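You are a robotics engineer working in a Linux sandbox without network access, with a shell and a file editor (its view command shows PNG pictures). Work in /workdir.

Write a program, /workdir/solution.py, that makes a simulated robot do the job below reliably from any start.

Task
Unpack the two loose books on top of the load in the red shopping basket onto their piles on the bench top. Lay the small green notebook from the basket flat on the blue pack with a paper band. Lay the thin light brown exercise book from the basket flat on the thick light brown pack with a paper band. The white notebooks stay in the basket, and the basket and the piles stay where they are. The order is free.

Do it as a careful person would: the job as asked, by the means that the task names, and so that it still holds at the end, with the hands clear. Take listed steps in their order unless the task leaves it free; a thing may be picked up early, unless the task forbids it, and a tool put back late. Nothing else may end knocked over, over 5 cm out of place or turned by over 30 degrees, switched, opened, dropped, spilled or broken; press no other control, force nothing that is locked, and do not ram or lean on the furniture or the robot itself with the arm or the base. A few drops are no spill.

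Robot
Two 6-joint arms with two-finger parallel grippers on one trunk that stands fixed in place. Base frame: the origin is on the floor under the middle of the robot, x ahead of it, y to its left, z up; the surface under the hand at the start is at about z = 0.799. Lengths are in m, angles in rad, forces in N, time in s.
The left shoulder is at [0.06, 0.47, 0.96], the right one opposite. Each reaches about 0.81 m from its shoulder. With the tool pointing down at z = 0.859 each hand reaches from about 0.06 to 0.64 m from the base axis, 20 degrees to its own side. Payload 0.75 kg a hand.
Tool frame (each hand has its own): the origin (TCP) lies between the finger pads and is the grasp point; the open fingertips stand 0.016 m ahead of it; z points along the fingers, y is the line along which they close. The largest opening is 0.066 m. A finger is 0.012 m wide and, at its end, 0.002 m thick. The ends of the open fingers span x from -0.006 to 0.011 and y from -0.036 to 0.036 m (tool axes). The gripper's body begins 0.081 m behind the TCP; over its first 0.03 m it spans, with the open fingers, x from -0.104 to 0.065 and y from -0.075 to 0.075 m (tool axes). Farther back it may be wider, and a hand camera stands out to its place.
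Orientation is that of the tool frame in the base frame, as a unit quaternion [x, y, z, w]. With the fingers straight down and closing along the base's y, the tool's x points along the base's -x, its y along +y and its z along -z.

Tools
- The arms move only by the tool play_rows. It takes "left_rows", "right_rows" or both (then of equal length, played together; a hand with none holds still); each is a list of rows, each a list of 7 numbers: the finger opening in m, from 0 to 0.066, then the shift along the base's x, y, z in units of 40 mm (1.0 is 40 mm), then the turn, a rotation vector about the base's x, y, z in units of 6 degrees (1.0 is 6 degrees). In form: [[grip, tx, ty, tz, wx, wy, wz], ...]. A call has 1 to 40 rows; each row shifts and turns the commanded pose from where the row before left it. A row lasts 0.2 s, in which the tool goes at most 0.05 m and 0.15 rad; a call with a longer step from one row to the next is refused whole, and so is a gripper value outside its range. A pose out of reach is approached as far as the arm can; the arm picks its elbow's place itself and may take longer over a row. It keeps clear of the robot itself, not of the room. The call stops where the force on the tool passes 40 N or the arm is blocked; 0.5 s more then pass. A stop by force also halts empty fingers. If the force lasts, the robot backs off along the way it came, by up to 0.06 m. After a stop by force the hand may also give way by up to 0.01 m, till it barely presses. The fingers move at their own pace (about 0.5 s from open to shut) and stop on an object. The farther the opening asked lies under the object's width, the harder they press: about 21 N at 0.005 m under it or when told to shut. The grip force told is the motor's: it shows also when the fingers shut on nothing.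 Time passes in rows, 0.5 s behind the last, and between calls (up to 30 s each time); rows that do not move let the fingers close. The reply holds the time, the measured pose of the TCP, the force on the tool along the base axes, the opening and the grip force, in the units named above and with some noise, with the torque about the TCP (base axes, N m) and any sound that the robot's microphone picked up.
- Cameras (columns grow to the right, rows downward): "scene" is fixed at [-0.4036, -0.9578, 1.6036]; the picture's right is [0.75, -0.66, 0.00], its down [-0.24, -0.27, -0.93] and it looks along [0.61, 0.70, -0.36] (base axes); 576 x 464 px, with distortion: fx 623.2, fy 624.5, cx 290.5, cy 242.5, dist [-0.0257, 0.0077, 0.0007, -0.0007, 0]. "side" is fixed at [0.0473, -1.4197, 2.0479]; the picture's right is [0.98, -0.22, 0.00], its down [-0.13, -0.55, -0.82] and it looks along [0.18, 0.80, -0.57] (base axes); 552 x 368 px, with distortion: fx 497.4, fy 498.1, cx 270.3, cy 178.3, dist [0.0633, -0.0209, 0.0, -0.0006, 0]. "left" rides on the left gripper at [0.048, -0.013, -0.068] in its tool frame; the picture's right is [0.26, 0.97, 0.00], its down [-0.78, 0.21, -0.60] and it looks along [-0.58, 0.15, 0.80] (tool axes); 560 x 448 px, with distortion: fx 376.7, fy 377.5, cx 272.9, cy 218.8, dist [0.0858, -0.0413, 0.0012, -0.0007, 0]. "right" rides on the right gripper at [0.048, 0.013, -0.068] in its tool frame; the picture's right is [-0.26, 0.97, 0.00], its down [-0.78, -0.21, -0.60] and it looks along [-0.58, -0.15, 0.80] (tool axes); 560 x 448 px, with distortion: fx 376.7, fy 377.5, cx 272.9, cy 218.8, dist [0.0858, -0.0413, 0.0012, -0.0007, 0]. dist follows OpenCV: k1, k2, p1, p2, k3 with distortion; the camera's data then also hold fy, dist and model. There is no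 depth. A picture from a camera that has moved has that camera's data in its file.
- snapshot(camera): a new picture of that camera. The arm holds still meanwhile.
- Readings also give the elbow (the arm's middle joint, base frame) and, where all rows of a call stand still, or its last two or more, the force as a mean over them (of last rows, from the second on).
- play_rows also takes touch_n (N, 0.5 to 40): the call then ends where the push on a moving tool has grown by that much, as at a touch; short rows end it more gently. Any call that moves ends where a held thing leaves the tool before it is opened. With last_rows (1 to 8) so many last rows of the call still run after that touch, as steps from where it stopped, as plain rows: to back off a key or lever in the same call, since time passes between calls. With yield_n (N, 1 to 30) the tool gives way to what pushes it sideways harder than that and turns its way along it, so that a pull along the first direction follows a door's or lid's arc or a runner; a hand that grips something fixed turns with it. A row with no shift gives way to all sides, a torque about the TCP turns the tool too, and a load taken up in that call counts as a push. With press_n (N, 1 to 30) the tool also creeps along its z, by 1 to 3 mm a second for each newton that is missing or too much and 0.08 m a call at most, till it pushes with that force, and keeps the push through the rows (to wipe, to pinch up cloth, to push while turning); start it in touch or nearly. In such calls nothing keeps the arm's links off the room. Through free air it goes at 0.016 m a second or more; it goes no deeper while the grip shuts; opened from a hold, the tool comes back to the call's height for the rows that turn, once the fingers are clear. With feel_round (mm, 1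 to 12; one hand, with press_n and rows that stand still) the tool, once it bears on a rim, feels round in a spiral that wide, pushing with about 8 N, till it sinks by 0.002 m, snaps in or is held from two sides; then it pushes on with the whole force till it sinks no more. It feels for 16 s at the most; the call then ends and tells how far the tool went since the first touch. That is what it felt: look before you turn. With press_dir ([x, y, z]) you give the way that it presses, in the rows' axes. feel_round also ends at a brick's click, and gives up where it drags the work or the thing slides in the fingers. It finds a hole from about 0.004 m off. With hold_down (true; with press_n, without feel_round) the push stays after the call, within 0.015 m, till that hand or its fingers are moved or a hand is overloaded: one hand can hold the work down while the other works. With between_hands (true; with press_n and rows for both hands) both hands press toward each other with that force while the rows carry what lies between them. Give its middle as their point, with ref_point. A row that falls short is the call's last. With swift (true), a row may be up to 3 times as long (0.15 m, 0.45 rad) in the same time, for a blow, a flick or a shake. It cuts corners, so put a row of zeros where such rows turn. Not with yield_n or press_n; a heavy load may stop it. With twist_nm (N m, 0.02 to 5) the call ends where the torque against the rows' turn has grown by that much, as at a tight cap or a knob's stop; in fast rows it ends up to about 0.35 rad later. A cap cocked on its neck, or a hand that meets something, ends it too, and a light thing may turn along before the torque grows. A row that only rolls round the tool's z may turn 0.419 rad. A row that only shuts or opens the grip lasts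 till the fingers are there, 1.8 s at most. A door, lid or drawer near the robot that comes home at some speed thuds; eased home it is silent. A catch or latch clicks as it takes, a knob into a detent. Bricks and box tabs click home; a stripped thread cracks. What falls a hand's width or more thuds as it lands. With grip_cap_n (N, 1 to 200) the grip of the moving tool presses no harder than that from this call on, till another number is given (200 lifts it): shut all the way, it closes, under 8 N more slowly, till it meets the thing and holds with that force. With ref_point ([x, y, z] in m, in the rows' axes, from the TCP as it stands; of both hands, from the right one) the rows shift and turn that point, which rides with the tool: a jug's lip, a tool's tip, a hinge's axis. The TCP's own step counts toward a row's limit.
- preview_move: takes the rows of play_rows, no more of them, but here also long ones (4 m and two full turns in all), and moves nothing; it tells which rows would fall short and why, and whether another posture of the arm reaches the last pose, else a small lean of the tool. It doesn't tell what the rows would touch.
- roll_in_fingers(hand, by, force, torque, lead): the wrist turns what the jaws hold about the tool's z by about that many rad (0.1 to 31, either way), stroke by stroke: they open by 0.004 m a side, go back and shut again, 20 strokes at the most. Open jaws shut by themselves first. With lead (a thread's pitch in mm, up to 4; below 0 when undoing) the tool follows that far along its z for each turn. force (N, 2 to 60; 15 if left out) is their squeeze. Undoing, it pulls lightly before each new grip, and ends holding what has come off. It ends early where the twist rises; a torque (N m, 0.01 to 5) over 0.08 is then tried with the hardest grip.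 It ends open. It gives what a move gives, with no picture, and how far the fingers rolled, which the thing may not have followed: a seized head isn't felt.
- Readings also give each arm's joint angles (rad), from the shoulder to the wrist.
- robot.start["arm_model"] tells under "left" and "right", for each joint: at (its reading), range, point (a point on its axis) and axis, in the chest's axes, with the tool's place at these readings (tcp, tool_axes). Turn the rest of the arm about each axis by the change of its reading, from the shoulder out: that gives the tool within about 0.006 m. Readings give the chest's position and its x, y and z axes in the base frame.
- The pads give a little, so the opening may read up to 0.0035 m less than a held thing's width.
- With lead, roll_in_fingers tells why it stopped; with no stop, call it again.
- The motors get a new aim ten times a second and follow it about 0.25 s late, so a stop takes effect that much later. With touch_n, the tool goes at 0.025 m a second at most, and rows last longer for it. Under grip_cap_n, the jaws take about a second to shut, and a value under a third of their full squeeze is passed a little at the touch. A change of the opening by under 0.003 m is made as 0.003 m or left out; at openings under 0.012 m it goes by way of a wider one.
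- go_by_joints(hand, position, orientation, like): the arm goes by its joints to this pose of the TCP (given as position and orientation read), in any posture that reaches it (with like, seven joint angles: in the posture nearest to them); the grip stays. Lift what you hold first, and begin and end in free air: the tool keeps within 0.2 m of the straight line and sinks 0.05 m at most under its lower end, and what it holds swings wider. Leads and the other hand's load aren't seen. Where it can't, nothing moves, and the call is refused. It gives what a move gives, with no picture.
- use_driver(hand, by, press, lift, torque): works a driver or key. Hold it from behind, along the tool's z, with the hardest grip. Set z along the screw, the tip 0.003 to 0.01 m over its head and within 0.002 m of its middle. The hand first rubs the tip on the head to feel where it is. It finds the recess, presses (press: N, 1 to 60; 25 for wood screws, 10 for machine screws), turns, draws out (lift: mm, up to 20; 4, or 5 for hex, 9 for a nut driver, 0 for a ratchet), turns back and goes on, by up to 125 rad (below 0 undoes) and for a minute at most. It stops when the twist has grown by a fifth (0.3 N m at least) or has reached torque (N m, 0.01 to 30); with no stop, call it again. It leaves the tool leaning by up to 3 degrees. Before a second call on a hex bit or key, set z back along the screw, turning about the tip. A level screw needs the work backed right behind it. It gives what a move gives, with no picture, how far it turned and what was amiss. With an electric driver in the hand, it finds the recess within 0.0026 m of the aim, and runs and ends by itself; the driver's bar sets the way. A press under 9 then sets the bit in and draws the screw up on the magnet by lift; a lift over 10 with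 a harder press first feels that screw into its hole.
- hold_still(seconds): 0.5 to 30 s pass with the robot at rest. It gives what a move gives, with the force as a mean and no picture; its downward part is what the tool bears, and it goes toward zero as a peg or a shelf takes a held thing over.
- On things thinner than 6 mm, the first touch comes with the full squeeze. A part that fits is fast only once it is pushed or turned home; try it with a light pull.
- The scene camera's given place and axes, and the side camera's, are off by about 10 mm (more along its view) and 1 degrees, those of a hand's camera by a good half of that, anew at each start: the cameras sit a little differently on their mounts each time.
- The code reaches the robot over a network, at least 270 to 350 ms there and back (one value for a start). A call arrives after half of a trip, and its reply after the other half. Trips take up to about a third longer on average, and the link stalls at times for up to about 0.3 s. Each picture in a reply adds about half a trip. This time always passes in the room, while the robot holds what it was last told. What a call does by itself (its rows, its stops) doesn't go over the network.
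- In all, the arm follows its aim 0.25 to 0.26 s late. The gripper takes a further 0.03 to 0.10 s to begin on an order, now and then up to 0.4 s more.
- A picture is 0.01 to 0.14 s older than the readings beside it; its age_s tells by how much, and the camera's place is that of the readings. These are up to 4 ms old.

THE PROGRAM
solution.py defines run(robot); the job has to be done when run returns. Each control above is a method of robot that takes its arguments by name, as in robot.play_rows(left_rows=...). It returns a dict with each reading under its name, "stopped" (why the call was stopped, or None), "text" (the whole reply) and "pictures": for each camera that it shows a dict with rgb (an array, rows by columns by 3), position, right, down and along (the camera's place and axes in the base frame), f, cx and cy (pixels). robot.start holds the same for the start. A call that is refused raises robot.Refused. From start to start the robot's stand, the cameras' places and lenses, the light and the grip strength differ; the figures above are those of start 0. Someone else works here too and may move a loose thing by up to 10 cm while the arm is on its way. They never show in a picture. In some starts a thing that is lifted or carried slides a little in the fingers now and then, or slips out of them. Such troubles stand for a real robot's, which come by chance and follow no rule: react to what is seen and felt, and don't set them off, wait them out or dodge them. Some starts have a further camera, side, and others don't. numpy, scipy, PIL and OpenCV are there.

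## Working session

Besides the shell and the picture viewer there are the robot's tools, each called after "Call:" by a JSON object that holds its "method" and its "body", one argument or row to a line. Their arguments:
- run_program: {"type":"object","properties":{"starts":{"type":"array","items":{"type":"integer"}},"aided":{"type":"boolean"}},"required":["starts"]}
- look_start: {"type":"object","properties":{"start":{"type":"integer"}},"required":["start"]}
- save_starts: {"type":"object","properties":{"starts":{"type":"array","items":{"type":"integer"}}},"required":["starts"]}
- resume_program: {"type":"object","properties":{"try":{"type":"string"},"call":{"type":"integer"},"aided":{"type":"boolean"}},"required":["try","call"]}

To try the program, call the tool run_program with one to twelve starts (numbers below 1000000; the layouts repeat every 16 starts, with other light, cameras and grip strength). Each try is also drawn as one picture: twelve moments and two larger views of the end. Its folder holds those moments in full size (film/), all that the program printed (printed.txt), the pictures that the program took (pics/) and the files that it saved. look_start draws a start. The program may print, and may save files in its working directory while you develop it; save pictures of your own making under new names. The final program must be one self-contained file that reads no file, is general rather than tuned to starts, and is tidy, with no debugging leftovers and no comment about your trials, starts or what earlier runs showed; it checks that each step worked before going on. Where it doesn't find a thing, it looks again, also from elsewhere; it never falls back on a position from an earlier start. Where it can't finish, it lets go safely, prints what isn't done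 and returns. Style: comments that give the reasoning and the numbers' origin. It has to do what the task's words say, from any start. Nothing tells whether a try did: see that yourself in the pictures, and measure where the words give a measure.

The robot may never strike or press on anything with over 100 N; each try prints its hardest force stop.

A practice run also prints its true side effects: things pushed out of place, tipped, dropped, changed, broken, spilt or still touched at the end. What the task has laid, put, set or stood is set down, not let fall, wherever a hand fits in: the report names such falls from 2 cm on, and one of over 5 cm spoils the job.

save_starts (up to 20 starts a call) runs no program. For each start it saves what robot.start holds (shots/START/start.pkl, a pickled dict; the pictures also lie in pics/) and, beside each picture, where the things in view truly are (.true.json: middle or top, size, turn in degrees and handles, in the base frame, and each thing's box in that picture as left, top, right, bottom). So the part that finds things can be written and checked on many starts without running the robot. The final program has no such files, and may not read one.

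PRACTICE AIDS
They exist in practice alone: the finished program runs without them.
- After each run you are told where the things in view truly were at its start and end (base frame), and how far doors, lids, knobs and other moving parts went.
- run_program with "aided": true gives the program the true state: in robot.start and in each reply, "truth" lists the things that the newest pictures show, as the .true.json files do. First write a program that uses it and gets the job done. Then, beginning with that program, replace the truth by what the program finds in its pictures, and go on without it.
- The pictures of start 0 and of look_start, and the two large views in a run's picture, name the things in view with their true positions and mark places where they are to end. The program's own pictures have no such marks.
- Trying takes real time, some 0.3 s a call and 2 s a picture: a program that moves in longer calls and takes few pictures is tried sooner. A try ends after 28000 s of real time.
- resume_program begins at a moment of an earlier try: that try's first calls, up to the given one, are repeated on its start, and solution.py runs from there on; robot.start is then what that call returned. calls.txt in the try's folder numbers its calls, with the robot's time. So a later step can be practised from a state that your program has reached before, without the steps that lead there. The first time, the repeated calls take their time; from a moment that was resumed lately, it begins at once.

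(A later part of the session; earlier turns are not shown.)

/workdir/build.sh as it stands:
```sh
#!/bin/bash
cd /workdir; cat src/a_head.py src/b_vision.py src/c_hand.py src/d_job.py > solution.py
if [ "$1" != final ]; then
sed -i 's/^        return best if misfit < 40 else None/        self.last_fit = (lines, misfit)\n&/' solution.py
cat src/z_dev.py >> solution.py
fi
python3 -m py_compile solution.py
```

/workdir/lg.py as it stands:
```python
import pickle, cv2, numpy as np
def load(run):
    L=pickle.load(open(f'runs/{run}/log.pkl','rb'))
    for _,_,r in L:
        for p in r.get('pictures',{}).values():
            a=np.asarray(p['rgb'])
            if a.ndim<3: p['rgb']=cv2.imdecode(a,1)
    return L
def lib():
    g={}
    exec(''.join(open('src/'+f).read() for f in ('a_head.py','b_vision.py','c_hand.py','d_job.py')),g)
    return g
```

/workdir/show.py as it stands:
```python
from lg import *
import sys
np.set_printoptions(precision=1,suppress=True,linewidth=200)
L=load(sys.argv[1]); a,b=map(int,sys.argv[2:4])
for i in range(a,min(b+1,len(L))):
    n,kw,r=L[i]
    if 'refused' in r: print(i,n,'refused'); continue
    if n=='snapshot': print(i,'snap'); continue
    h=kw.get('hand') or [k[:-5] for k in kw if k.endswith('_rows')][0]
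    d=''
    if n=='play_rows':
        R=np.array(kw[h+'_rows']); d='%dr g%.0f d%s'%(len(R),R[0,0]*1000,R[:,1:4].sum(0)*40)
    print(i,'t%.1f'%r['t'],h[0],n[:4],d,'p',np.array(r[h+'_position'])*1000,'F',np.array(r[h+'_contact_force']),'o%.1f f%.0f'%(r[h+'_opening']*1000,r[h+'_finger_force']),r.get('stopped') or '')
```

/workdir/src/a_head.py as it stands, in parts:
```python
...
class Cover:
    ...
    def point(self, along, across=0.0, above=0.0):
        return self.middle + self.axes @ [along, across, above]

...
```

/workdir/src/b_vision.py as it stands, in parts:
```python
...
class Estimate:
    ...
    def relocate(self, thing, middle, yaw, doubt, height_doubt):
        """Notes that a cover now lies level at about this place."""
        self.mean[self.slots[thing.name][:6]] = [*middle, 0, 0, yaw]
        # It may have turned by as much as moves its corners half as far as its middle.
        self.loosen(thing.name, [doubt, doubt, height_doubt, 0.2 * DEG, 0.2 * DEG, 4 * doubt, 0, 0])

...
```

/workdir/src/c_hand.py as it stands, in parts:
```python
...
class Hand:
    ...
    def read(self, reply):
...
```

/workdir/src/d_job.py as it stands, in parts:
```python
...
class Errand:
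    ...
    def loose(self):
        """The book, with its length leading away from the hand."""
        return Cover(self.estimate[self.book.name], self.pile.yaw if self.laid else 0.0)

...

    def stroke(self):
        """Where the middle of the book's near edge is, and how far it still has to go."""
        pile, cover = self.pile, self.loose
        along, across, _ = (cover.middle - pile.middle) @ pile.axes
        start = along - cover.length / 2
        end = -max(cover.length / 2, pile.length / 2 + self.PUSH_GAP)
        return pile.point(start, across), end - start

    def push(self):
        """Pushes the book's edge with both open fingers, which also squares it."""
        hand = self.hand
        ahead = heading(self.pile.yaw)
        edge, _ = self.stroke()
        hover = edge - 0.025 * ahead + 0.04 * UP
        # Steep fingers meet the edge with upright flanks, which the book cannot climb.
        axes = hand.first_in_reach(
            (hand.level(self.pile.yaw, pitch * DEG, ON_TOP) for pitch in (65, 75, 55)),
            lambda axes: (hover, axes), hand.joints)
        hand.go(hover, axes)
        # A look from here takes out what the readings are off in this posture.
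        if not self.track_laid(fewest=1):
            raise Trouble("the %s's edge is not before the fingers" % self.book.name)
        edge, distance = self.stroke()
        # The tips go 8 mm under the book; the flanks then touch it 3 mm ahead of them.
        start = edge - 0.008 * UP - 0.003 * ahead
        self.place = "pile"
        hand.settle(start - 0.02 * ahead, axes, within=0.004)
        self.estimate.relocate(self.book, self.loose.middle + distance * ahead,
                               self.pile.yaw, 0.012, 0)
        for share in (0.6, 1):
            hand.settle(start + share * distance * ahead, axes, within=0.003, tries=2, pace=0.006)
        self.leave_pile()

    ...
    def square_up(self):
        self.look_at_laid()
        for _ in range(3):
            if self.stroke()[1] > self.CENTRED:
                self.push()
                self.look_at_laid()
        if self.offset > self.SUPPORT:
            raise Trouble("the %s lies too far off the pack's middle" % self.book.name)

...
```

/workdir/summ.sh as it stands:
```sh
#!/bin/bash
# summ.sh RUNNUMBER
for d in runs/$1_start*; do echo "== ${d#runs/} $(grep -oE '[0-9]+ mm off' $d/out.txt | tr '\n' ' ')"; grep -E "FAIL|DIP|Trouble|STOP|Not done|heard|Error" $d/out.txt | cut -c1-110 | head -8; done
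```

Call:
{"method": "run_program", "body": {
  "starts": [100,101,102,103,104,105,106,107,108,109,110,111]
}}

```text
start 100: the program ran to its end; ended at 195 s after 118 calls; force stops 0; side effects: none; picture: runs/015_start100/film.png
truly, at the start (base frame, m): small plain notebook middle [0.459, -0.027, 1.197], turned -94.0 degrees; small notebook pack of six middle [0.416, -0.34, 0.932], turned -4.0 degrees; exercise book middle [0.487, -0.034, 1.19], turned -94.0 degrees; exercise book pack of six middle [0.455, 0.289, 0.907], turned -94.0 degrees; notebook pack of five middle [0.436, -0.341, 0.894], turned -94.0 degrees; notebook pack of five middle [0.436, -0.341, 0.859], turned -94.0 degrees; bench basket rear handle middle [0.544, -0.214, 1.169], turned to -0.0 degrees (shut 0.0, open 92.0); bench basket pull handle middle [0.573, 0.249, 1.032], turned to -0.0 degrees (shut 0.0, open 140.0); notebook pack of four middle [0.476, 0.308, 0.867], turned -4.0 degrees; notebook pack of five middle [0.436, -0.341, 0.824], turned -94.0 degrees; notebook pack of four middle [0.479, 0.358, 0.827], turned -4.0 degrees; bench basket front handle middle [0.566, 0.148, 1.169], turned to -0.0 degrees (shut 0.0, open 92.0); bench basket rear left wheel middle [0.397, -0.201, 0.838], turned to -0.0 degrees (shut 0.0, open 360.0)
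truly, at the end (base frame, m): small plain notebook middle [0.416, -0.346, 0.957], turned -3.0 degrees; small notebook pack of six middle [0.416, -0.34, 0.932], turned -4.0 degrees; exercise book middle [0.455, 0.288, 0.93], turned 175.0 degrees; exercise book pack of six middle [0.455, 0.289, 0.907], turned -94.0 degrees; bench basket rear handle middle [0.544, -0.214, 1.169], turned to -0.0 degrees (shut 0.0, open 92.0); notebook pack of five middle [0.436, -0.341, 0.894], turned -94.0 degrees; bench basket pull handle middle [0.573, 0.249, 1.032], turned to -0.0 degrees (shut 0.0, open 140.0); bench basket front handle middle [0.566, 0.148, 1.169], turned to -0.0 degrees (shut 0.0, open 92.0); notebook pack of five middle [0.436, -0.341, 0.859], turned -94.0 degrees; notebook pack of four middle [0.476, 0.308, 0.867], turned -4.0 degrees
truly, parts that move: bench basket rear handle turns from 0 (shut) to 92 (open) degrees: -0 at the start, -0 to -0 on the way, -0 at the end; bench basket pull handle turns from 0 (shut) to 140 (open) degrees: -0 at the start, -0 to -0 on the way, -0 at the end; bench basket front handle turns from 0 (shut) to 92 (open) degrees: -0 at the start, -0 to -0 on the way, -0 at the end; bench basket rear left wheel turns from 0 (shut) to 360 (open) degrees: -0 at the start, -0 to -0 on the way, -0 at the end; white grid notebook cover turns from 0 (shut) to 180 (open) degrees: -0 at the start, -0 to -0 on the way, -0 at the end; white ruled notebook cover turns from 0 (shut) to 180 (open) degrees: -0 at the start, -0 to -0 on the way, -0 at the end; white grid notebook cover turns from 0 (shut) to 180 (open) degrees: -0 at the start, -0 to -0 on the way, -0 at the end; white grid notebook cover turns from 0 (shut) to 180 (open) degrees: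 -0 at the start, -0 to -0 on the way, -0 at the end

start 101: the program ran to its end; ended at 206 s after 119 calls; force stops 0; side effects: none; picture: runs/015_start101/film.png
truly, at the start (base frame, m): small plain notebook middle [0.506, -0.006, 1.188], turned -85.0 degrees; small notebook pack of six middle [0.499, -0.318, 0.922], turned 5.0 degrees; exercise book middle [0.526, -0.005, 1.18], turned -85.0 degrees; exercise book pack of six middle [0.448, 0.31, 0.897], turned -85.0 degrees; bench basket pull handle middle [0.571, 0.287, 1.023], turned to -0.0 degrees (shut 0.0, open 140.0); notebook pack of four middle [0.467, 0.332, 0.857], turned 5.0 degrees; notebook pack of five middle [0.519, -0.316, 0.885], turned -85.0 degrees; notebook pack of four middle [0.463, 0.381, 0.817], turned 5.0 degrees; bench basket front handle middle [0.579, 0.186, 1.159], turned to -0.0 degrees (shut 0.0, open 92.0); notebook pack of five middle [0.519, -0.316, 0.85], turned -85.0 degrees; bench basket rear handle middle [0.608, -0.175, 1.159], turned to -0.0 degrees (shut 0.0, open 92.0); notebook pack of five middle [0.519, -0.316, 0.815], turned -85.0 degrees
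truly, at the end (base frame, m): small plain notebook middle [0.504, -0.324, 0.947], turned 6.0 degrees; small notebook pack of six middle [0.499, -0.318, 0.922], turned 5.0 degrees; exercise book middle [0.457, 0.311, 0.92], turned -176.0 degrees; exercise book pack of six middle [0.448, 0.31, 0.897], turned -85.0 degrees; bench basket pull handle middle [0.571, 0.286, 1.023], turned to -0.0 degrees (shut 0.0, open 140.0); bench basket front handle middle [0.579, 0.185, 1.159], turned to -0.0 degrees (shut 0.0, open 92.0); bench basket rear handle middle [0.608, -0.176, 1.159], turned to -0.0 degrees (shut 0.0, open 92.0); notebook pack of four middle [0.467, 0.332, 0.857], turned 5.0 degrees; notebook pack of five middle [0.519, -0.316, 0.885], turned -85.0 degrees
truly, parts that move: bench basket pull handle turns from 0 (shut) to 140 (open) degrees: -0 at the start, -0 to -0 on the way, -0 at the end; bench basket front handle turns from 0 (shut) to 92 (open) degrees: -0 at the start, -0 to -0 on the way, -0 at the end; bench basket rear handle turns from 0 (shut) to 92 (open) degrees: -0 at the start, -0 to -0 on the way, -0 at the end; bench basket rear left wheel turns from 0 (shut) to 360 (open) degrees: -0 at the start, -0 to -0 on the way, -0 at the end; white grid notebook cover turns from 0 (shut) to 180 (open) degrees: -0 at the start, -0 to -0 on the way, -0 at the end; bench basket rear right wheel turns from 0 (shut) to 360 (open) degrees: -0 at the start, -0 to -0 on the way, -0 at the end; white ruled notebook cover turns from 0 (shut) to 180 (open) degrees: -0 at the start, -0 to -0 on the way, -0 at the end; bench basket front left wheel turns from 0 (shut) to 360 (open) degrees: -0 at the start, -0 to 1.7 on the way, 1.7 at the end

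start 102: the program ran to its end; ended at 213 s after 122 calls; force stops 0; side effects: none; picture: runs/015_start102/film.png
truly, at the start (base frame, m): small plain notebook middle [0.488, 0.023, 1.186], turned -93.0 degrees; small notebook pack of six middle [0.44, -0.285, 0.92], turned -3.0 degrees; exercise book middle [0.508, 0.022, 1.178], turned -93.0 degrees; exercise book pack of six middle [0.472, 0.344, 0.895], turned -93.0 degrees; bench basket pull handle middle [0.59, 0.306, 1.021], turned to -0.0 degrees (shut 0.0, open 140.0); notebook pack of five middle [0.46, -0.286, 0.883], turned -93.0 degrees; notebook pack of four middle [0.493, 0.363, 0.855], turned -3.0 degrees; bench basket front handle middle [0.585, 0.205, 1.157], turned to -0.0 degrees (shut 0.0, open 92.0); notebook pack of five middle [0.46, -0.286, 0.848], turned -93.0 degrees; notebook pack of four middle [0.495, 0.413, 0.815], turned -3.0 degrees; bench basket rear handle middle [0.567, -0.157, 1.157], turned to -0.0 degrees (shut 0.0, open 92.0); notebook pack of five middle [0.46, -0.286, 0.813], turned -93.0 degrees; bench basket front left wheel middle [0.437, 0.209, 0.826], turned to -0.0 degrees (shut 0.0, open 360.0)
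truly, at the end (base frame, m): small plain notebook middle [0.45, -0.295, 0.945], turned -3.0 degrees; small notebook pack of six middle [0.44, -0.285, 0.92], turned -3.0 degrees; exercise book middle [0.477, 0.346, 0.918], turned 178.0 degrees; exercise book pack of six middle [0.472, 0.344, 0.895], turned -93.0 degrees; bench basket pull handle middle [0.59, 0.306, 1.021], turned to -0.0 degrees (shut 0.0, open 140.0); bench basket front handle middle [0.585, 0.205, 1.157], turned to -0.0 degrees (shut 0.0, open 92.0); bench basket rear handle middle [0.567, -0.157, 1.157], turned to -0.0 degrees (shut 0.0, open 92.0); notebook pack of four middle [0.493, 0.363, 0.855], turned -3.0 degrees; notebook pack of five middle [0.46, -0.286, 0.883], turned -93.0 degrees
truly, parts that move: bench basket pull handle turns from 0 (shut) to 140 (open) degrees: -0 at the start, -0 to -0 on the way, -0 at the end; bench basket front handle turns from 0 (shut) to 92 (open) degrees: -0 at the start, -0 to -0 on the way, -0 at the end; bench basket rear handle turns from 0 (shut) to 92 (open) degrees: -0 at the start, -0 to -0 on the way, -0 at the end; bench basket front left wheel turns from 0 (shut) to 360 (open) degrees: -0 at the start, -0 to -0 on the way, -0 at the end; bench basket rear left wheel turns from 0 (shut) to 360 (open) degrees: -0 at the start, -0 to -0 on the way, -0 at the end; white grid notebook cover turns from 0 (shut) to 180 (open) degrees: -0 at the start, -0 to -0 on the way, -0 at the end; bench basket rear right wheel turns from 0 (shut) to 360 (open) degrees: -0 at the start, -0 to -0 on the way, -0 at the end; white ruled notebook cover turns from 0 (shut) to 180 (open) degrees: -0 at the start, -0 to -0 on the way, -0 at the end

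start 103: the program ran to its end; ended at 214 s after 121 calls; force stops 0; side effects: none; picture: runs/015_start103/film.png
truly, at the start (base frame, m): small plain notebook middle [0.467, -0.032, 1.189], turned -92.0 degrees; small notebook pack of six middle [0.433, -0.346, 0.923], turned -2.0 degrees; exercise book middle [0.498, -0.028, 1.181], turned -92.0 degrees; exercise book pack of six middle [0.454, 0.284, 0.898], turned -92.0 degrees; notebook pack of five middle [0.453, -0.346, 0.885], turned -92.0 degrees; bench basket rear handle middle [0.557, -0.216, 1.16], turned to -0.0 degrees (shut 0.0, open 92.0); notebook pack of five middle [0.453, -0.346, 0.85], turned -92.0 degrees; bench basket pull handle middle [0.572, 0.247, 1.023], turned to -0.0 degrees (shut 0.0, open 140.0); notebook pack of four middle [0.474, 0.303, 0.858], turned -2.0 degrees; notebook pack of five middle [0.453, -0.346, 0.815], turned -92.0 degrees; notebook pack of four middle [0.476, 0.353, 0.818], turned -2.0 degrees; bench basket front handle middle [0.569, 0.146, 1.16], turned to -0.0 degrees (shut 0.0, open 92.0); bench basket rear left wheel middle [0.409, -0.208, 0.829], turned to -0.0 degrees (shut 0.0, open 360.0)
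truly, at the end (base frame, m): small plain notebook middle [0.435, -0.355, 0.948], turned -1.0 degrees; small notebook pack of six middle [0.433, -0.346, 0.923], turned -2.0 degrees; exercise book middle [0.462, 0.286, 0.921], turned 178.0 degrees; exercise book pack of six middle [0.454, 0.284, 0.898], turned -92.0 degrees; bench basket rear handle middle [0.557, -0.216, 1.16], turned to -0.0 degrees (shut 0.0, open 92.0); notebook pack of five middle [0.453, -0.346, 0.885], turned -92.0 degrees; bench basket pull handle middle [0.572, 0.247, 1.023], turned to -0.0 degrees (shut 0.0, open 140.0); bench basket front handle middle [0.569, 0.146, 1.16], turned to -0.0 degrees (shut 0.0, open 92.0); notebook pack of five middle [0.453, -0.346, 0.85], turned -92.0 degrees
truly, parts that move: bench basket rear handle turns from 0 (shut) to 92 (open) degrees: -0 at the start, -0 to -0 on the way, -0 at the end; bench basket pull handle turns from 0 (shut) to 140 (open) degrees: -0 at the start, -0 to -0 on the way, -0 at the end; bench basket front handle turns from 0 (shut) to 92 (open) degrees: -0 at the start, -0 to -0 on the way, -0 at the end; bench basket rear left wheel turns from 0 (shut) to 360 (open) degrees: -0 at the start, -0 to -0 on the way, -0 at the end; white grid notebook cover turns from 0 (shut) to 180 (open) degrees: -0 at the start, -0 to -0 on the way, -0 at the end; white ruled notebook cover turns from 0 (shut) to 180 (open) degrees: -0 at the start, -0 to -0 on the way, -0 at the end; white grid notebook cover turns from 0 (shut) to 180 (open) degrees: -0 at the start, -0 to -0 on the way, -0 at the end; white grid notebook cover turns from 0 (shut) to 180 (open) degrees: -0 at the start, -0 to -0 on the way, -0 at the end

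start 104: the program ran to its end; ended at 204 s after 122 calls; force stops 0; side effects: none; picture: runs/015_start104/film.png
truly, at the start (base frame, m): small plain notebook middle [0.543, 0.012, 1.181], turned -86.0 degrees; small notebook pack of six middle [0.543, -0.304, 0.916], turned 4.0 degrees; exercise book middle [0.572, 0.009, 1.174], turned -86.0 degrees; exercise book pack of six middle [0.496, 0.324, 0.891], turned -86.0 degrees; bench basket pull handle middle [0.618, 0.3, 1.016], turned to -0.0 degrees (shut 0.0, open 140.0); notebook pack of four middle [0.515, 0.345, 0.851], turned 4.0 degrees; notebook pack of four middle [0.511, 0.395, 0.811], turned 4.0 degrees; notebook pack of five middle [0.562, -0.303, 0.878], turned -86.0 degrees; bench basket front handle middle [0.626, 0.199, 1.153], turned to -0.0 degrees (shut 0.0, open 92.0); notebook pack of five middle [0.562, -0.303, 0.843], turned -86.0 degrees
truly, at the end (base frame, m): small plain notebook middle [0.545, -0.313, 0.941], turned 4.0 degrees; small notebook pack of six middle [0.542, -0.304, 0.916], turned 4.0 degrees; exercise book middle [0.502, 0.324, 0.914], turned -176.0 degrees; exercise book pack of six middle [0.496, 0.324, 0.891], turned -86.0 degrees; bench basket pull handle middle [0.618, 0.3, 1.016], turned to -0.0 degrees (shut 0.0, open 140.0); bench basket front handle middle [0.626, 0.199, 1.153], turned to -0.0 degrees (shut 0.0, open 92.0)
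truly, parts that move: bench basket pull handle turns from 0 (shut) to 140 (open) degrees: -0 at the start, -0 to -0 on the way, -0 at the end; bench basket front handle turns from 0 (shut) to 92 (open) degrees: -0 at the start, -0 to -0 on the way, -0 at the end; bench basket rear handle turns from 0 (shut) to 92 (open) degrees: -0 at the start, -0 to -0 on the way, -0 at the end; white grid notebook cover turns from 0 (shut) to 180 (open) degrees: -0 at the start, -0 to -0 on the way, -0 at the end; bench basket rear right wheel turns from 0 (shut) to 360 (open) degrees: -0 at the start, -0 to -0 on the way, -0 at the end; bench basket front left wheel turns from 0 (shut) to 360 (open) degrees: -0 at the start, -0 to -0 on the way, -0 at the end; bench basket front right wheel turns from 0 (shut) to 360 (open) degrees: -0 at the start, -0 to -0 on the way, -0 at the end

start 105: the program ran to its end; ended at 211 s after 123 calls; force stops 0; side effects: none; picture: runs/015_start105/film.png
truly, at the start (base frame, m): small plain notebook middle [0.507, -0.008, 1.191], turned -97.0 degrees; small notebook pack of six middle [0.448, -0.318, 0.926], turned -7.0 degrees; exercise book middle [0.535, -0.016, 1.184], turned -97.0 degrees; exercise book pack of six middle [0.52, 0.308, 0.901], turned -97.0 degrees; notebook pack of five middle [0.468, -0.32, 0.888], turned -97.0 degrees; notebook pack of five middle [0.468, -0.32, 0.853], turned -97.0 degrees; bench basket rear handle middle [0.582, -0.198, 1.163], turned to -0.0 degrees (shut 0.0, open 92.0); notebook pack of five middle [0.468, -0.32, 0.818], turned -97.0 degrees; notebook pack of four middle [0.542, 0.326, 0.861], turned -7.0 degrees; bench basket pull handle middle [0.635, 0.262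, 1.026], turned to -0.0 degrees (shut 0.0, open 140.0); notebook pack of four middle [0.548, 0.375, 0.821], turned -7.0 degrees; bench basket front handle middle [0.624, 0.161, 1.163], turned to -0.0 degrees (shut 0.0, open 92.0)
truly, at the end (base frame, m): small plain notebook middle [0.452, -0.328, 0.951], turned -7.0 degrees; small notebook pack of six middle [0.448, -0.318, 0.926], turned -7.0 degrees; exercise book middle [0.525, 0.308, 0.923], turned 174.0 degrees; exercise book pack of six middle [0.52, 0.308, 0.901], turned -97.0 degrees; bench basket rear handle middle [0.582, -0.198, 1.163], turned to -0.0 degrees (shut 0.0, open 92.0); notebook pack of five middle [0.468, -0.32, 0.888], turned -97.0 degrees; bench basket pull handle middle [0.635, 0.262, 1.026], turned to -0.0 degrees (shut 0.0, open 140.0); notebook pack of five middle [0.468, -0.32, 0.853], turned -97.0 degrees; bench basket front handle middle [0.624, 0.161, 1.163], turned to -0.0 degrees (shut 0.0, open 92.0)
truly, parts that move: bench basket rear handle turns from 0 (shut) to 92 (open) degrees: -0 at the start, -0 to -0 on the way, -0 at the end; bench basket pull handle turns from 0 (shut) to 140 (open) degrees: -0 at the start, -0 to -0 on the way, -0 at the end; bench basket front handle turns from 0 (shut) to 92 (open) degrees: -0 at the start, -0 to -0 on the way, -0 at the end; bench basket rear left wheel turns from 0 (shut) to 360 (open) degrees: -0 at the start, -0 to -0 on the way, -0 at the end; white grid notebook cover turns from 0 (shut) to 180 (open) degrees: -0 at the start, -0 to -0 on the way, -0 at the end; white ruled notebook cover turns from 0 (shut) to 180 (open) degrees: -0 at the start, -0 to -0 on the way, -0 at the end; white grid notebook cover turns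 from 0 (shut) to 180 (open) degrees: -0 at the start, -0 to -0 on the way, -0 at the end; white grid notebook cover turns from 0 (shut) to 180 (open) degrees: -0 at the start, -0 to -0 on the way, -0 at the end

start 106: the program ran to its end; ended at 213 s after 125 calls; force stops 0; side effects: none; picture: runs/015_start106/film.png
truly, at the start (base frame, m): small plain notebook middle [0.509, 0.002, 1.191], turned -94.0 degrees; small notebook pack of six middle [0.455, -0.305, 0.926], turned -4.0 degrees; exercise book middle [0.529, 0.0, 1.183], turned -94.0 degrees; exercise book pack of six middle [0.5, 0.323, 0.901], turned -94.0 degrees; notebook pack of five middle [0.475, -0.306, 0.888], turned -94.0 degrees; notebook pack of five middle [0.475, -0.306, 0.853], turned -94.0 degrees; bench basket pull handle middle [0.618, 0.282, 1.026], turned to -0.0 degrees (shut 0.0, open 140.0); notebook pack of four middle [0.522, 0.342, 0.861], turned -4.0 degrees; bench basket rear handle middle [0.584, -0.18, 1.163], turned to -0.0 degrees (shut 0.0, open 92.0); notebook pack of four middle [0.525, 0.392, 0.821], turned -4.0 degrees; notebook pack of five middle [0.475, -0.306, 0.818], turned -94.0 degrees; bench basket front handle middle [0.61, 0.181, 1.163], turned to -0.0 degrees (shut 0.0, open 92.0)
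truly, at the end (base frame, m): small plain notebook middle [0.472, -0.315, 0.951], turned -4.0 degrees; small notebook pack of six middle [0.455, -0.305, 0.926], turned -4.0 degrees; exercise book middle [0.507, 0.323, 0.923], turned 176.0 degrees; exercise book pack of six middle [0.5, 0.323, 0.901], turned -94.0 degrees; bench basket rear handle middle [0.584, -0.18, 1.163], turned to -0.0 degrees (shut 0.0, open 92.0); bench basket pull handle middle [0.618, 0.282, 1.026], turned to -0.0 degrees (shut 0.0, open 140.0); bench basket front handle middle [0.61, 0.181, 1.163], turned to -0.0 degrees (shut 0.0, open 92.0); notebook pack of five middle [0.475, -0.306, 0.888], turned -94.0 degrees; notebook pack of four middle [0.522, 0.342, 0.861], turned -4.0 degrees; notebook pack of five middle [0.475, -0.306, 0.853], turned -94.0 degrees
truly, parts that move: bench basket pull handle turns from 0 (shut) to 140 (open) degrees: -0 at the start, -0 to -0 on the way, -0 at the end; bench basket rear handle turns from 0 (shut) to 92 (open) degrees: -0 at the start, -0 to -0 on the way, -0 at the end; bench basket front handle turns from 0 (shut) to 92 (open) degrees: -0 at the start, -0 to -0 on the way, -0 at the end; bench basket rear left wheel turns from 0 (shut) to 360 (open) degrees: -0 at the start, -0 to -0 on the way, -0 at the end; white grid notebook cover turns from 0 (shut) to 180 (open) degrees: -0 at the start, -0 to -0 on the way, -0 at the end; bench basket front left wheel turns from 0 (shut) to 360 (open) degrees: -0 at the start, -0 to -0 on the way, -0 at the end; bench basket front right wheel turns from 0 (shut) to 360 (open) degrees: -0 at the start, -0 to -0 on the way, -0 at the end

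start 107: the program ran to its end; ended at 215 s after 122 calls; force stops 0; side effects: none; picture: runs/015_start107/film.png
truly, at the start (base frame, m): small plain notebook middle [0.486, 0.015, 1.186], turned -92.0 degrees; small notebook pack of six middle [0.45, -0.299, 0.921], turned -2.0 degrees; exercise book middle [0.514, 0.008, 1.179], turned -92.0 degrees; exercise book pack of six middle [0.476, 0.33, 0.896], turned -92.0 degrees; notebook pack of five middle [0.47, -0.3, 0.883], turned -92.0 degrees; bench basket pull handle middle [0.594, 0.293, 1.021], turned to -0.0 degrees (shut 0.0, open 140.0); notebook pack of four middle [0.497, 0.35, 0.856], turned -2.0 degrees; notebook pack of five middle [0.47, -0.3, 0.848], turned -92.0 degrees; notebook pack of four middle [0.499, 0.4, 0.816], turned -2.0 degrees; bench basket front handle middle [0.59, 0.192, 1.158], turned to -0.0 degrees (shut 0.0, open 92.0); bench basket rear handle middle [0.575, -0.17, 1.158], turned to -0.0 degrees (shut 0.0, open 92.0); notebook pack of five middle [0.47, -0.3, 0.813], turned -92.0 degrees
truly, at the end (base frame, m): small plain notebook middle [0.456, -0.307, 0.946], turned -3.0 degrees; small notebook pack of six middle [0.45, -0.299, 0.921], turned -2.0 degrees; exercise book middle [0.482, 0.332, 0.918], turned 178.0 degrees; exercise book pack of six middle [0.476, 0.33, 0.896], turned -92.0 degrees; bench basket pull handle middle [0.594, 0.293, 1.021], turned to -0.0 degrees (shut 0.0, open 140.0); bench basket front handle middle [0.59, 0.192, 1.158], turned to -0.0 degrees (shut 0.0, open 92.0); bench basket rear handle middle [0.575, -0.17, 1.158], turned to -0.0 degrees (shut 0.0, open 92.0); notebook pack of five middle [0.47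, -0.3, 0.883], turned -92.0 degrees; notebook pack of four middle [0.497, 0.35, 0.856], turned -2.0 degrees
truly, parts that move: bench basket pull handle turns from 0 (shut) to 140 (open) degrees: -0 at the start, -0 to -0 on the way, -0 at the end; bench basket front handle turns from 0 (shut) to 92 (open) degrees: -0 at the start, -0 to -0 on the way, -0 at the end; bench basket rear handle turns from 0 (shut) to 92 (open) degrees: -0 at the start, -0 to -0 on the way, -0 at the end; bench basket rear left wheel turns from 0 (shut) to 360 (open) degrees: -0 at the start, -0 to -0 on the way, -0 at the end; white grid notebook cover turns from 0 (shut) to 180 (open) degrees: -0 at the start, -0 to -0 on the way, -0 at the end; white ruled notebook cover turns from 0 (shut) to 180 (open) degrees: -0 at the start, -0 to -0 on the way, -0 at the end; white grid notebook cover turns from 0 (shut) to 180 (open) degrees: -0 at the start, -0 to -0 on the way, -0 at the end; white ruled notebook cover turns from 0 (shut) to 180 (open) degrees: -0 at the start, -0 to -0 on the way, -0 at the end

start 108: the program ran to its end; ended at 211 s after 122 calls; force stops 0; side effects: none; picture: runs/015_start108/film.png
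truly, at the start (base frame, m): small plain notebook middle [0.537, 0.013, 1.185], turned -87.0 degrees; small notebook pack of six middle [0.532, -0.302, 0.92], turned 3.0 degrees; exercise book middle [0.566, 0.01, 1.177], turned -87.0 degrees; exercise book pack of six middle [0.495, 0.327, 0.895], turned -87.0 degrees; bench basket pull handle middle [0.617, 0.301, 1.02], turned to -0.0 degrees (shut 0.0, open 140.0); notebook pack of four middle [0.514, 0.348, 0.855], turned 3.0 degrees; notebook pack of four middle [0.511, 0.398, 0.815], turned 3.0 degrees; notebook pack of five middle [0.552, -0.301, 0.882], turned -87.0 degrees; bench basket front handle middle [0.623, 0.2, 1.157], turned to -0.0 degrees (shut 0.0, open 92.0); notebook pack of five middle [0.552, -0.301, 0.847], turned -87.0 degrees
truly, at the end (base frame, m): small plain notebook middle [0.535, -0.311, 0.945], turned 4.0 degrees; small notebook pack of six middle [0.532, -0.302, 0.92], turned 3.0 degrees; exercise book middle [0.501, 0.329, 0.917], turned -177.0 degrees; exercise book pack of six middle [0.495, 0.327, 0.895], turned -87.0 degrees; bench basket pull handle middle [0.617, 0.301, 1.02], turned to -0.0 degrees (shut 0.0, open 140.0); bench basket front handle middle [0.623, 0.2, 1.157], turned to -0.0 degrees (shut 0.0, open 92.0)
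truly, parts that move: bench basket pull handle turns from 0 (shut) to 140 (open) degrees: -0 at the start, -0 to -0 on the way, -0 at the end; bench basket front handle turns from 0 (shut) to 92 (open) degrees: -0 at the start, -0 to -0 on the way, -0 at the end; bench basket rear handle turns from 0 (shut) to 92 (open) degrees: -0 at the start, -0 to -0 on the way, -0 at the end; bench basket rear left wheel turns from 0 (shut) to 360 (open) degrees: -0 at the start, -0 to -0 on the way, -0 at the end; white grid notebook cover turns from 0 (shut) to 180 (open) degrees: -0 at the start, -0 to -0 on the way, -0 at the end; bench basket rear right wheel turns from 0 (shut) to 360 (open) degrees: -0 at the start, -0 to -0 on the way, -0 at the end; bench basket front left wheel turns from 0 (shut) to 360 (open) degrees: -0 at the start, -0 to -0 on the way, -0 at the end; bench basket front right wheel turns from 0 (shut) to 360 (open) degrees: -0 at the start, -0 to -0 on the way, -0 at the end

start 109: the program ran to its end; ended at 211 s after 124 calls; force stops 0; side effects: none; picture: runs/015_start109/film.png
truly, at the start (base frame, m): small plain notebook middle [0.532, 0.014, 1.188], turned -95.0 degrees; small notebook pack of six middle [0.47, -0.292, 0.922], turned -5.0 degrees; exercise book middle [0.552, 0.012, 1.18], turned -95.0 degrees; exercise book pack of six middle [0.531, 0.335, 0.897], turned -95.0 degrees; notebook pack of five middle [0.49, -0.294, 0.885], turned -95.0 degrees; notebook pack of five middle [0.49, -0.294, 0.85], turned -95.0 degrees; notebook pack of four middle [0.552, 0.353, 0.857], turned -5.0 degrees; bench basket pull handle middle [0.647, 0.291, 1.023], turned to -0.0 degrees (shut 0.0, open 140.0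); bench basket rear handle middle [0.603, -0.17, 1.159], turned to -0.0 degrees (shut 0.0, open 92.0); notebook pack of five middle [0.49, -0.294, 0.815], turned -95.0 degrees; notebook pack of four middle [0.557, 0.403, 0.817], turned -5.0 degrees; bench basket front handle middle [0.637, 0.191, 1.159], turned to -0.0 degrees (shut 0.0, open 92.0)
truly, at the end (base frame, m): small plain notebook middle [0.468, -0.301, 0.947], turned -5.0 degrees; small notebook pack of six middle [0.47, -0.292, 0.922], turned -5.0 degrees; exercise book middle [0.543, 0.336, 0.92], turned 175.0 degrees; exercise book pack of six middle [0.531, 0.335, 0.897], turned -95.0 degrees; bench basket pull handle middle [0.647, 0.291, 1.023], turned to -0.0 degrees (shut 0.0, open 140.0); bench basket front handle middle [0.637, 0.19, 1.159], turned to -0.0 degrees (shut 0.0, open 92.0); bench basket rear handle middle [0.603, -0.17, 1.159], turned to -0.0 degrees (shut 0.0, open 92.0); notebook pack of five middle [0.49, -0.294, 0.885], turned -95.0 degrees
truly, parts that move: bench basket pull handle turns from 0 (shut) to 140 (open) degrees: -0 at the start, -0 to -0 on the way, -0 at the end; bench basket rear handle turns from 0 (shut) to 92 (open) degrees: -0 at the start, -0 to -0 on the way, -0 at the end; bench basket front handle turns from 0 (shut) to 92 (open) degrees: -0 at the start, -0 to -0 on the way, -0 at the end; bench basket rear left wheel turns from 0 (shut) to 360 (open) degrees: -0 at the start, -0 to -0 on the way, -0 at the end; white grid notebook cover turns from 0 (shut) to 180 (open) degrees: -0 at the start, -0 to -0 on the way, -0 at the end; white ruled notebook cover turns from 0 (shut) to 180 (open) degrees: -0 at the start, -0 to -0 on the way, -0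 at the end; bench basket front left wheel turns from 0 (shut) to 360 (open) degrees: -0 at the start, -0 to -0 on the way, 0 at the end; bench basket front right wheel turns from 0 (shut) to 360 (open) degrees: -0 at the start, -0 to -0 on the way, 0 at the end

start 110: the program ran to its end; ended at 207 s after 122 calls; force stops 0; side effects: none; picture: runs/015_start110/film.png
truly, at the start (base frame, m): small plain notebook middle [0.509, -0.011, 1.193], turned -95.0 degrees; small notebook pack of six middle [0.455, -0.327, 0.927], turned -5.0 degrees; exercise book middle [0.535, -0.023, 1.185], turned -95.0 degrees; exercise book pack of six middle [0.512, 0.3, 0.902], turned -95.0 degrees; notebook pack of five middle [0.475, -0.329, 0.89], turned -95.0 degrees; notebook pack of five middle [0.475, -0.329, 0.855], turned -95.0 degrees; bench basket rear handle middle [0.587, -0.205, 1.164], turned to -0.0 degrees (shut 0.0, open 92.0); notebook pack of five middle [0.475, -0.329, 0.82], turned -95.0 degrees; notebook pack of four middle [0.534, 0.318, 0.862], turned -5.0 degrees; bench basket pull handle middle [0.629, 0.257, 1.028], turned to -0.0 degrees (shut 0.0, open 140.0); notebook pack of four middle [0.538, 0.368, 0.822], turned -5.0 degrees; bench basket front handle middle [0.62, 0.156, 1.164], turned to -0.0 degrees (shut 0.0, open 92.0); bench basket rear left wheel middle [0.44, -0.188, 0.833], turned to -0.0 degrees (shut 0.0, open 360.0)
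truly, at the end (base frame, m): small plain notebook middle [0.454, -0.334, 0.952], turned -4.0 degrees; small notebook pack of six middle [0.455, -0.327, 0.927], turned -5.0 degrees; exercise book middle [0.515, 0.3, 0.925], turned 174.0 degrees; exercise book pack of six middle [0.512, 0.3, 0.902], turned -95.0 degrees; bench basket rear handle middle [0.587, -0.205, 1.164], turned to -0.0 degrees (shut 0.0, open 92.0); notebook pack of five middle [0.475, -0.329, 0.89], turned -95.0 degrees; bench basket pull handle middle [0.629, 0.257, 1.028], turned to -0.0 degrees (shut 0.0, open 140.0); bench basket front handle middle [0.62, 0.156, 1.164], turned to -0.0 degrees (shut 0.0, open 92.0)
truly, parts that move: bench basket rear handle turns from 0 (shut) to 92 (open) degrees: -0 at the start, -0 to -0 on the way, -0 at the end; bench basket pull handle turns from 0 (shut) to 140 (open) degrees: -0 at the start, -0 to -0 on the way, -0 at the end; bench basket front handle turns from 0 (shut) to 92 (open) degrees: -0 at the start, -0 to -0 on the way, -0 at the end; bench basket rear left wheel turns from 0 (shut) to 360 (open) degrees: -0 at the start, -0 to -0 on the way, -0 at the end; white grid notebook cover turns from 0 (shut) to 180 (open) degrees: -0 at the start, -0 to -0 on the way, -0 at the end; white ruled notebook cover turns from 0 (shut) to 180 (open) degrees: -0 at the start, -0 to -0 on the way, -0 at the end; white grid notebook cover turns from 0 (shut) to 180 (open) degrees: -0 at the start, -0 to -0 on the way, -0 at the end; white grid notebook cover turns from 0 (shut) to 180 (open) degrees: -0 at the start, -0 to -0 on the way, -0 at the end

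start 111: the program ran to its end; ended at 202 s after 121 calls; force stops 0; side effects: none; picture: runs/015_start111/film.png
truly, at the start (base frame, m): small plain notebook middle [0.494, 0.003, 1.182], turned -92.0 degrees; small notebook pack of six middle [0.449, -0.306, 0.917], turned -2.0 degrees; exercise book middle [0.514, 0.002, 1.175], turned -92.0 degrees; exercise book pack of six middle [0.476, 0.324, 0.892], turned -92.0 degrees; notebook pack of five middle [0.469, -0.307, 0.879], turned -92.0 degrees; bench basket pull handle middle [0.594, 0.286, 1.017], turned to -0.0 degrees (shut 0.0, open 140.0); notebook pack of four middle [0.497, 0.343, 0.852], turned -2.0 degrees; notebook pack of five middle [0.469, -0.307, 0.844], turned -92.0 degrees; bench basket rear handle middle [0.574, -0.177, 1.154], turned to -0.0 degrees (shut 0.0, open 92.0); notebook pack of four middle [0.499, 0.393, 0.812], turned -2.0 degrees; bench basket front handle middle [0.59, 0.185, 1.154], turned to -0.0 degrees (shut 0.0, open 92.0); notebook pack of five middle [0.469, -0.307, 0.809], turned -92.0 degrees
truly, at the end (base frame, m): small plain notebook middle [0.449, -0.315, 0.942], turned -3.0 degrees; small notebook pack of six middle [0.449, -0.305, 0.917], turned -2.0 degrees; exercise book middle [0.485, 0.325, 0.914], turned 178.0 degrees; exercise book pack of six middle [0.476, 0.324, 0.892], turned -92.0 degrees; bench basket rear handle middle [0.574, -0.177, 1.154], turned to -0.0 degrees (shut 0.0, open 92.0); bench basket pull handle middle [0.594, 0.286, 1.017], turned to -0.0 degrees (shut 0.0, open 140.0); bench basket front handle middle [0.59, 0.185, 1.154], turned to -0.0 degrees (shut 0.0, open 92.0); notebook pack of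 five middle [0.469, -0.306, 0.879], turned -92.0 degrees
truly, parts that move: bench basket pull handle turns from 0 (shut) to 140 (open) degrees: -0 at the start, -0 to -0 on the way, -0 at the end; bench basket rear handle turns from 0 (shut) to 92 (open) degrees: -0 at the start, -0 to -0 on the way, -0 at the end; bench basket front handle turns from 0 (shut) to 92 (open) degrees: -0 at the start, -0 to -0 on the way, -0 at the end; bench basket rear left wheel turns from 0 (shut) to 360 (open) degrees: -0 at the start, -0.1 to -0 on the way, -0.1 at the end; white grid notebook cover turns from 0 (shut) to 180 (open) degrees: -0 at the start, -0 to -0 on the way, -0 at the end; bench basket rear right wheel turns from 0 (shut) to 360 (open) degrees: -0 at the start, -0.1 to -0 on the way, -0.1 at the end; bench basket front left wheel turns from 0 (shut) to 360 (open) degrees: -0.1 at the start, -0.1 to -0.1 on the way, -0.1 at the end; bench basket front right wheel turns from 0 (shut) to 360 (open) degrees: -0.1 at the start, -0.1 to -0.1 on the way, -0.1 at the end
```

```bash
cd /workdir && ./summ.sh 015; cp -r src src_ok015
```

```text
== 015_start100 8 mm off 5 mm off 
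== 015_start101 8 mm off 3 mm off 
== 015_start102 12 mm off 1 mm off 
== 015_start103 7 mm off 6 mm off 
== 015_start104 9 mm off 6 mm off 
== 015_start105 12 mm off 4 mm off 
== 015_start106 17 mm off 8 mm off 
== 015_start107 9 mm off 5 mm off 
== 015_start108 7 mm off 4 mm off 
== 015_start109 6 mm off 9 mm off 
== 015_start110 5 mm off 1 mm off 
== 015_start111 11 mm off 9 mm off 
   #25 DIP right 0.012 0.5
```

```bash
cd /workdir && grep -E "fit r" runs/015_start106/out.txt | cut -c1-80; for s in 101 103 109; do grep -E "fit l" runs/015_start$s/out.txt | sed -n '4p;9,12p' | cut -c1-80; done; python3 show.py 015_start106 34 50 | cut -c1-130
```

```text
   #3 fit r blue  ok e0123 chi 2 455 -308 936 yaw 86.6 210x149 
   #5 fit r blue  ok e0123 chi 0 453 -308 939 yaw 86.8 209x149 
   #7 fit r blue  ok e0123 chi 1 453 -308 940 yaw 86.1 209x148 
   #9 fit r blue  ok e013 chi 1 452 -308 942 yaw 86.0 208x148 
   #13 fit r green ok e0123 chi 1 505 2 1197 yaw -4.3 211x149 
   #15 fit r green ok e0123 chi 0 506 2 1196 yaw -4.3 212x150 
   #17 fit r green ok e012 chi 0 506 2 1196 yaw -4.2 212x150 
   #19 fit r green ok e012 chi 0 507 3 1196 yaw -4.2 212x151 
   #52 fit r green ok e0123 chi 4 462 -375 955 yaw 83.4 213x151 
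   #54 fit r green ok e0 chi 0 463 -375 955 yaw 83.0 212x151 
   #61 fit r green ok e0123 chi 0 466 -316 954 yaw 85.7 212x151 
   #68 fit l brown ok e12 chi 1 453 312 918 yaw 4.3 206x147 
   #109 fit l exerc ok e013 chi 1 449 351 925 yaw -86.6 177x171 
   #111 fit l exerc ok e0 chi 0 449 351 925 yaw -86.5 177x171 
   #118 fit l exerc ok e02 chi 0 452 312 925 yaw -85.7 177x171 
   #71 fit l brown ok e012 chi 1 456 287 914 yaw -2.7 206x148 
   #111 fit l exerc ok e01 chi 0 462 329 918 yaw -92.2 195x190 
   #113 fit l exerc ok e0 chi 0 462 330 918 yaw -92.3 195x190 
   #120 fit l exerc ok e012 chi 0 462 281 918 yaw -91.8 195x190 
   #70 fit l brown ok e12 chi 0 525 339 916 yaw -3.6 210x150 
   #114 fit l exerc ok e01 chi 2 535 387 916 yaw -91.8 180x176 
   #116 fit l exerc ok e0 chi 0 535 388 917 yaw -92.0 180x176 
   #123 fit l exerc ok e02 chi 0 531 345 917 yaw -94.3 180x176 
34 t52.5 r play 2r g28 d[ 0.  -1.   1.8] p [ 412.4    2.2 1193.7] F [ -7.1 -18.9  -4. ] o28.5 f0 
35 t54.0 r play 2r g0 d[0. 0. 0.] p [ 412.6    2.3 1193.2] F [-1.6  0.5  1.3] o9.6 f33 
36 t55.8 r play 5r g0 d[ 0.4  1.2 19.1] p [ 414.     3.7 1208.8] F [ -8.1 -21.9  -8.3] o9.6 f33 
37 t57.8 r play 6r g0 d[ 0.4  1.3 36.9] p [ 414.8    6.7 1247.4] F [ -7.4 -24.4 -12.1] o9.6 f33 
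38 t60.4 r go_b  p [ 277.2 -253.5 1259.8] F [ 0.3 10.3  4.4] o9.6 f33 
39 go_by_joints refused
40 t63.5 r go_b  p [ 435.4 -300.4 1253.6] F [-11.5  -1.2  -5.9] o9.6 f33 
41 t66.3 r go_b  p [ 337.6 -486.5 1245.4] F [-4.7  9.4 -8.1] o9.6 f33 
42 t68.0 r go_b  p [ 438.7 -544.  1092.9] F [-9.9  7.4 -1.2] o9.6 f33 
43 t70.9 r play 10r g0 d[  8.2  18.9 -94.6] p [ 447.8 -525.3  997.1] F [-10.5   8.2   1.6] o9.6 f32 
44 t72.5 r play 4r g0 d[ -3.1   2.8 -32. ] p [ 445.2 -522.4  968.5] F [ 1.8 -2.7  3.6] o9.6 f33 
45 t74.4 r play 5r g0 d[ 7.2 39.1  0.2] p [ 449.8 -483.2  967.3] F [-11.1   4.8   1.6] o9.6 f33 
46 t76.2 r play 5r g0 d[-0.5 44.1 -0.2] p [ 450.5 -440.2  966.3] F [-10.2   3.7   2.9] o9.6 f33 
47 t78.7 r play 8r g0 d[ -3.2   2.3 -27.9] p [ 448.8 -437.5  948. ] F [-2.6 -0.4 13.1] o9.6 f33 
48 t81.2 r play 8r g10 d[ 0.4 -0.2 31.7] p [ 449.  -437.6  959.9] F [ 1.1 -0.4 -9.1] o46.2 f0 
49 t84.4 r play 11r g46 d[ -2.9 -90.5 -17.6] p [ 445.3 -524.6  955.7] F [-8.9  6.4  3.8] o46.2 f0 
50 t86.2 r play 5r g46 d[ -0.5 -20.1  73.8] p [ 445.7 -545.8 1013. ] F [ 0.9  1.1 -9. ] o66.0 f0 
```

View /workdir/runs/015_start106/film.png

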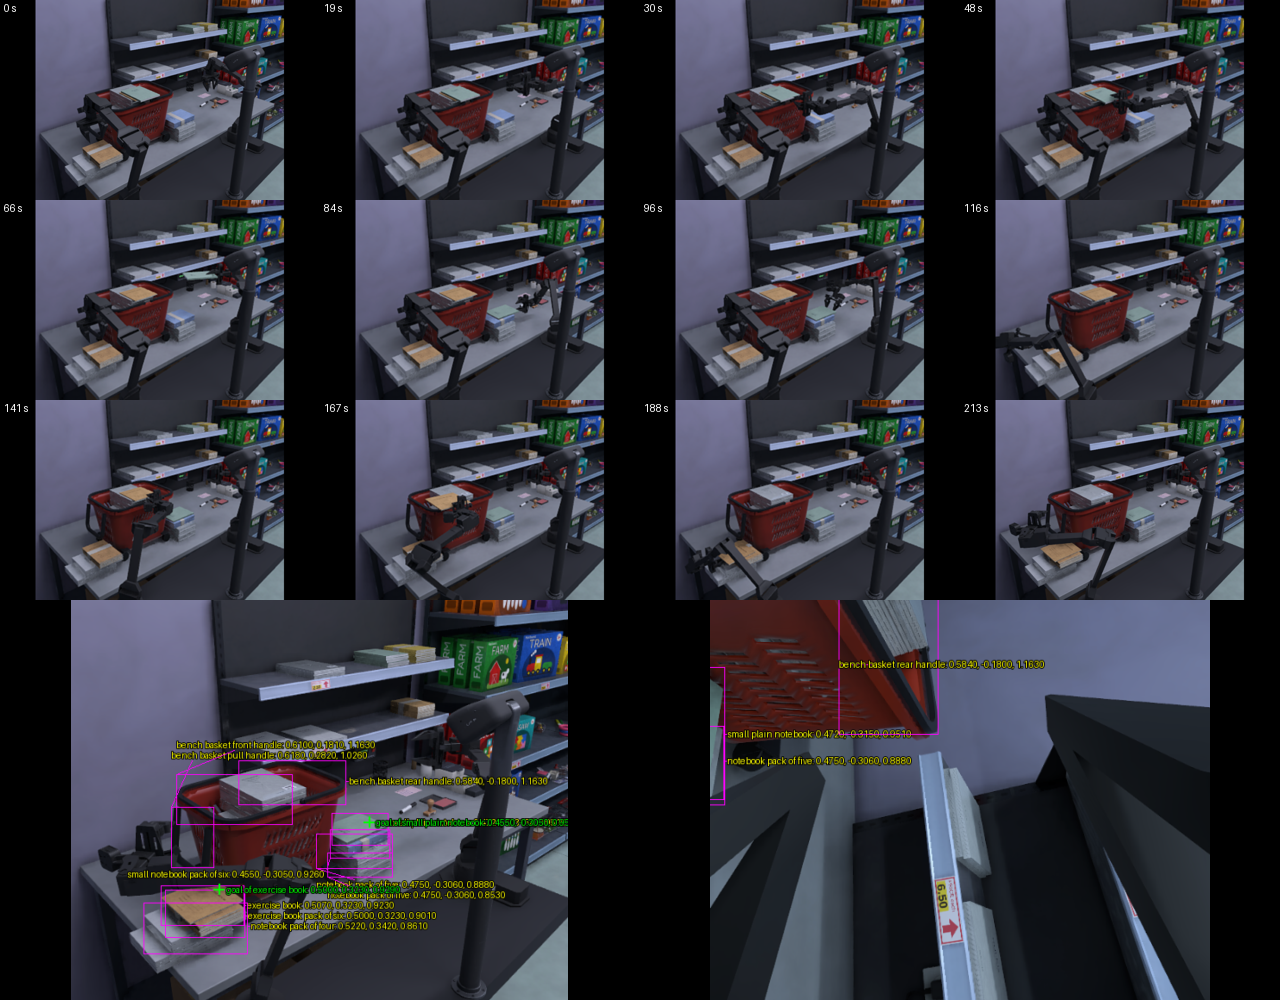

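```bash
cd /workdir && python3 - <<'E'
s=open('src/d_job.py').read()
a=s.index('    def stroke('); b=s.index('    def push(')
s=s[:a]+'''    def stroke(self):
        """Where the middle of the book's near edge is, and the shift that it still needs."""
        pile, cover = self.pile, self.loose
        along, across, _ = (cover.middle - pile.middle) @ pile.axes
        start = along - cover.length / 2
        distance = max(0, -start - max(cover.length / 2, pile.length / 2 + self.PUSH_GAP))
        # Two fingers steer a book as long as the line of the push through its middle passes
        # between them, which allows a slant of about one in four.
        sideways = np.clip(-across, -distance / 4, distance / 4)
        return pile.point(start, across), pile.axes @ [distance, sideways, 0]

'''+s[b:]
s=s.replace("edge, distance = self.stroke()","edge, shift = self.stroke()")
s=s.replace('''        self.estimate.relocate(self.book, self.loose.middle + distance * ahead,
                               self.pile.yaw, 0.012, 0)''','''        self.estimate.relocate(self.book, self.loose.middle + shift, self.pile.yaw, 0.012, 0)''')
s=s.replace("start + share * distance * ahead","start + share * shift")
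s=s.replace("if self.stroke()[1] > self.CENTRED:","if np.linalg.norm(self.stroke()[1]) > self.CENTRED:")
open('src/d_job.py','w').write(s)
E
bash build.sh
```

```text
(no output)
```

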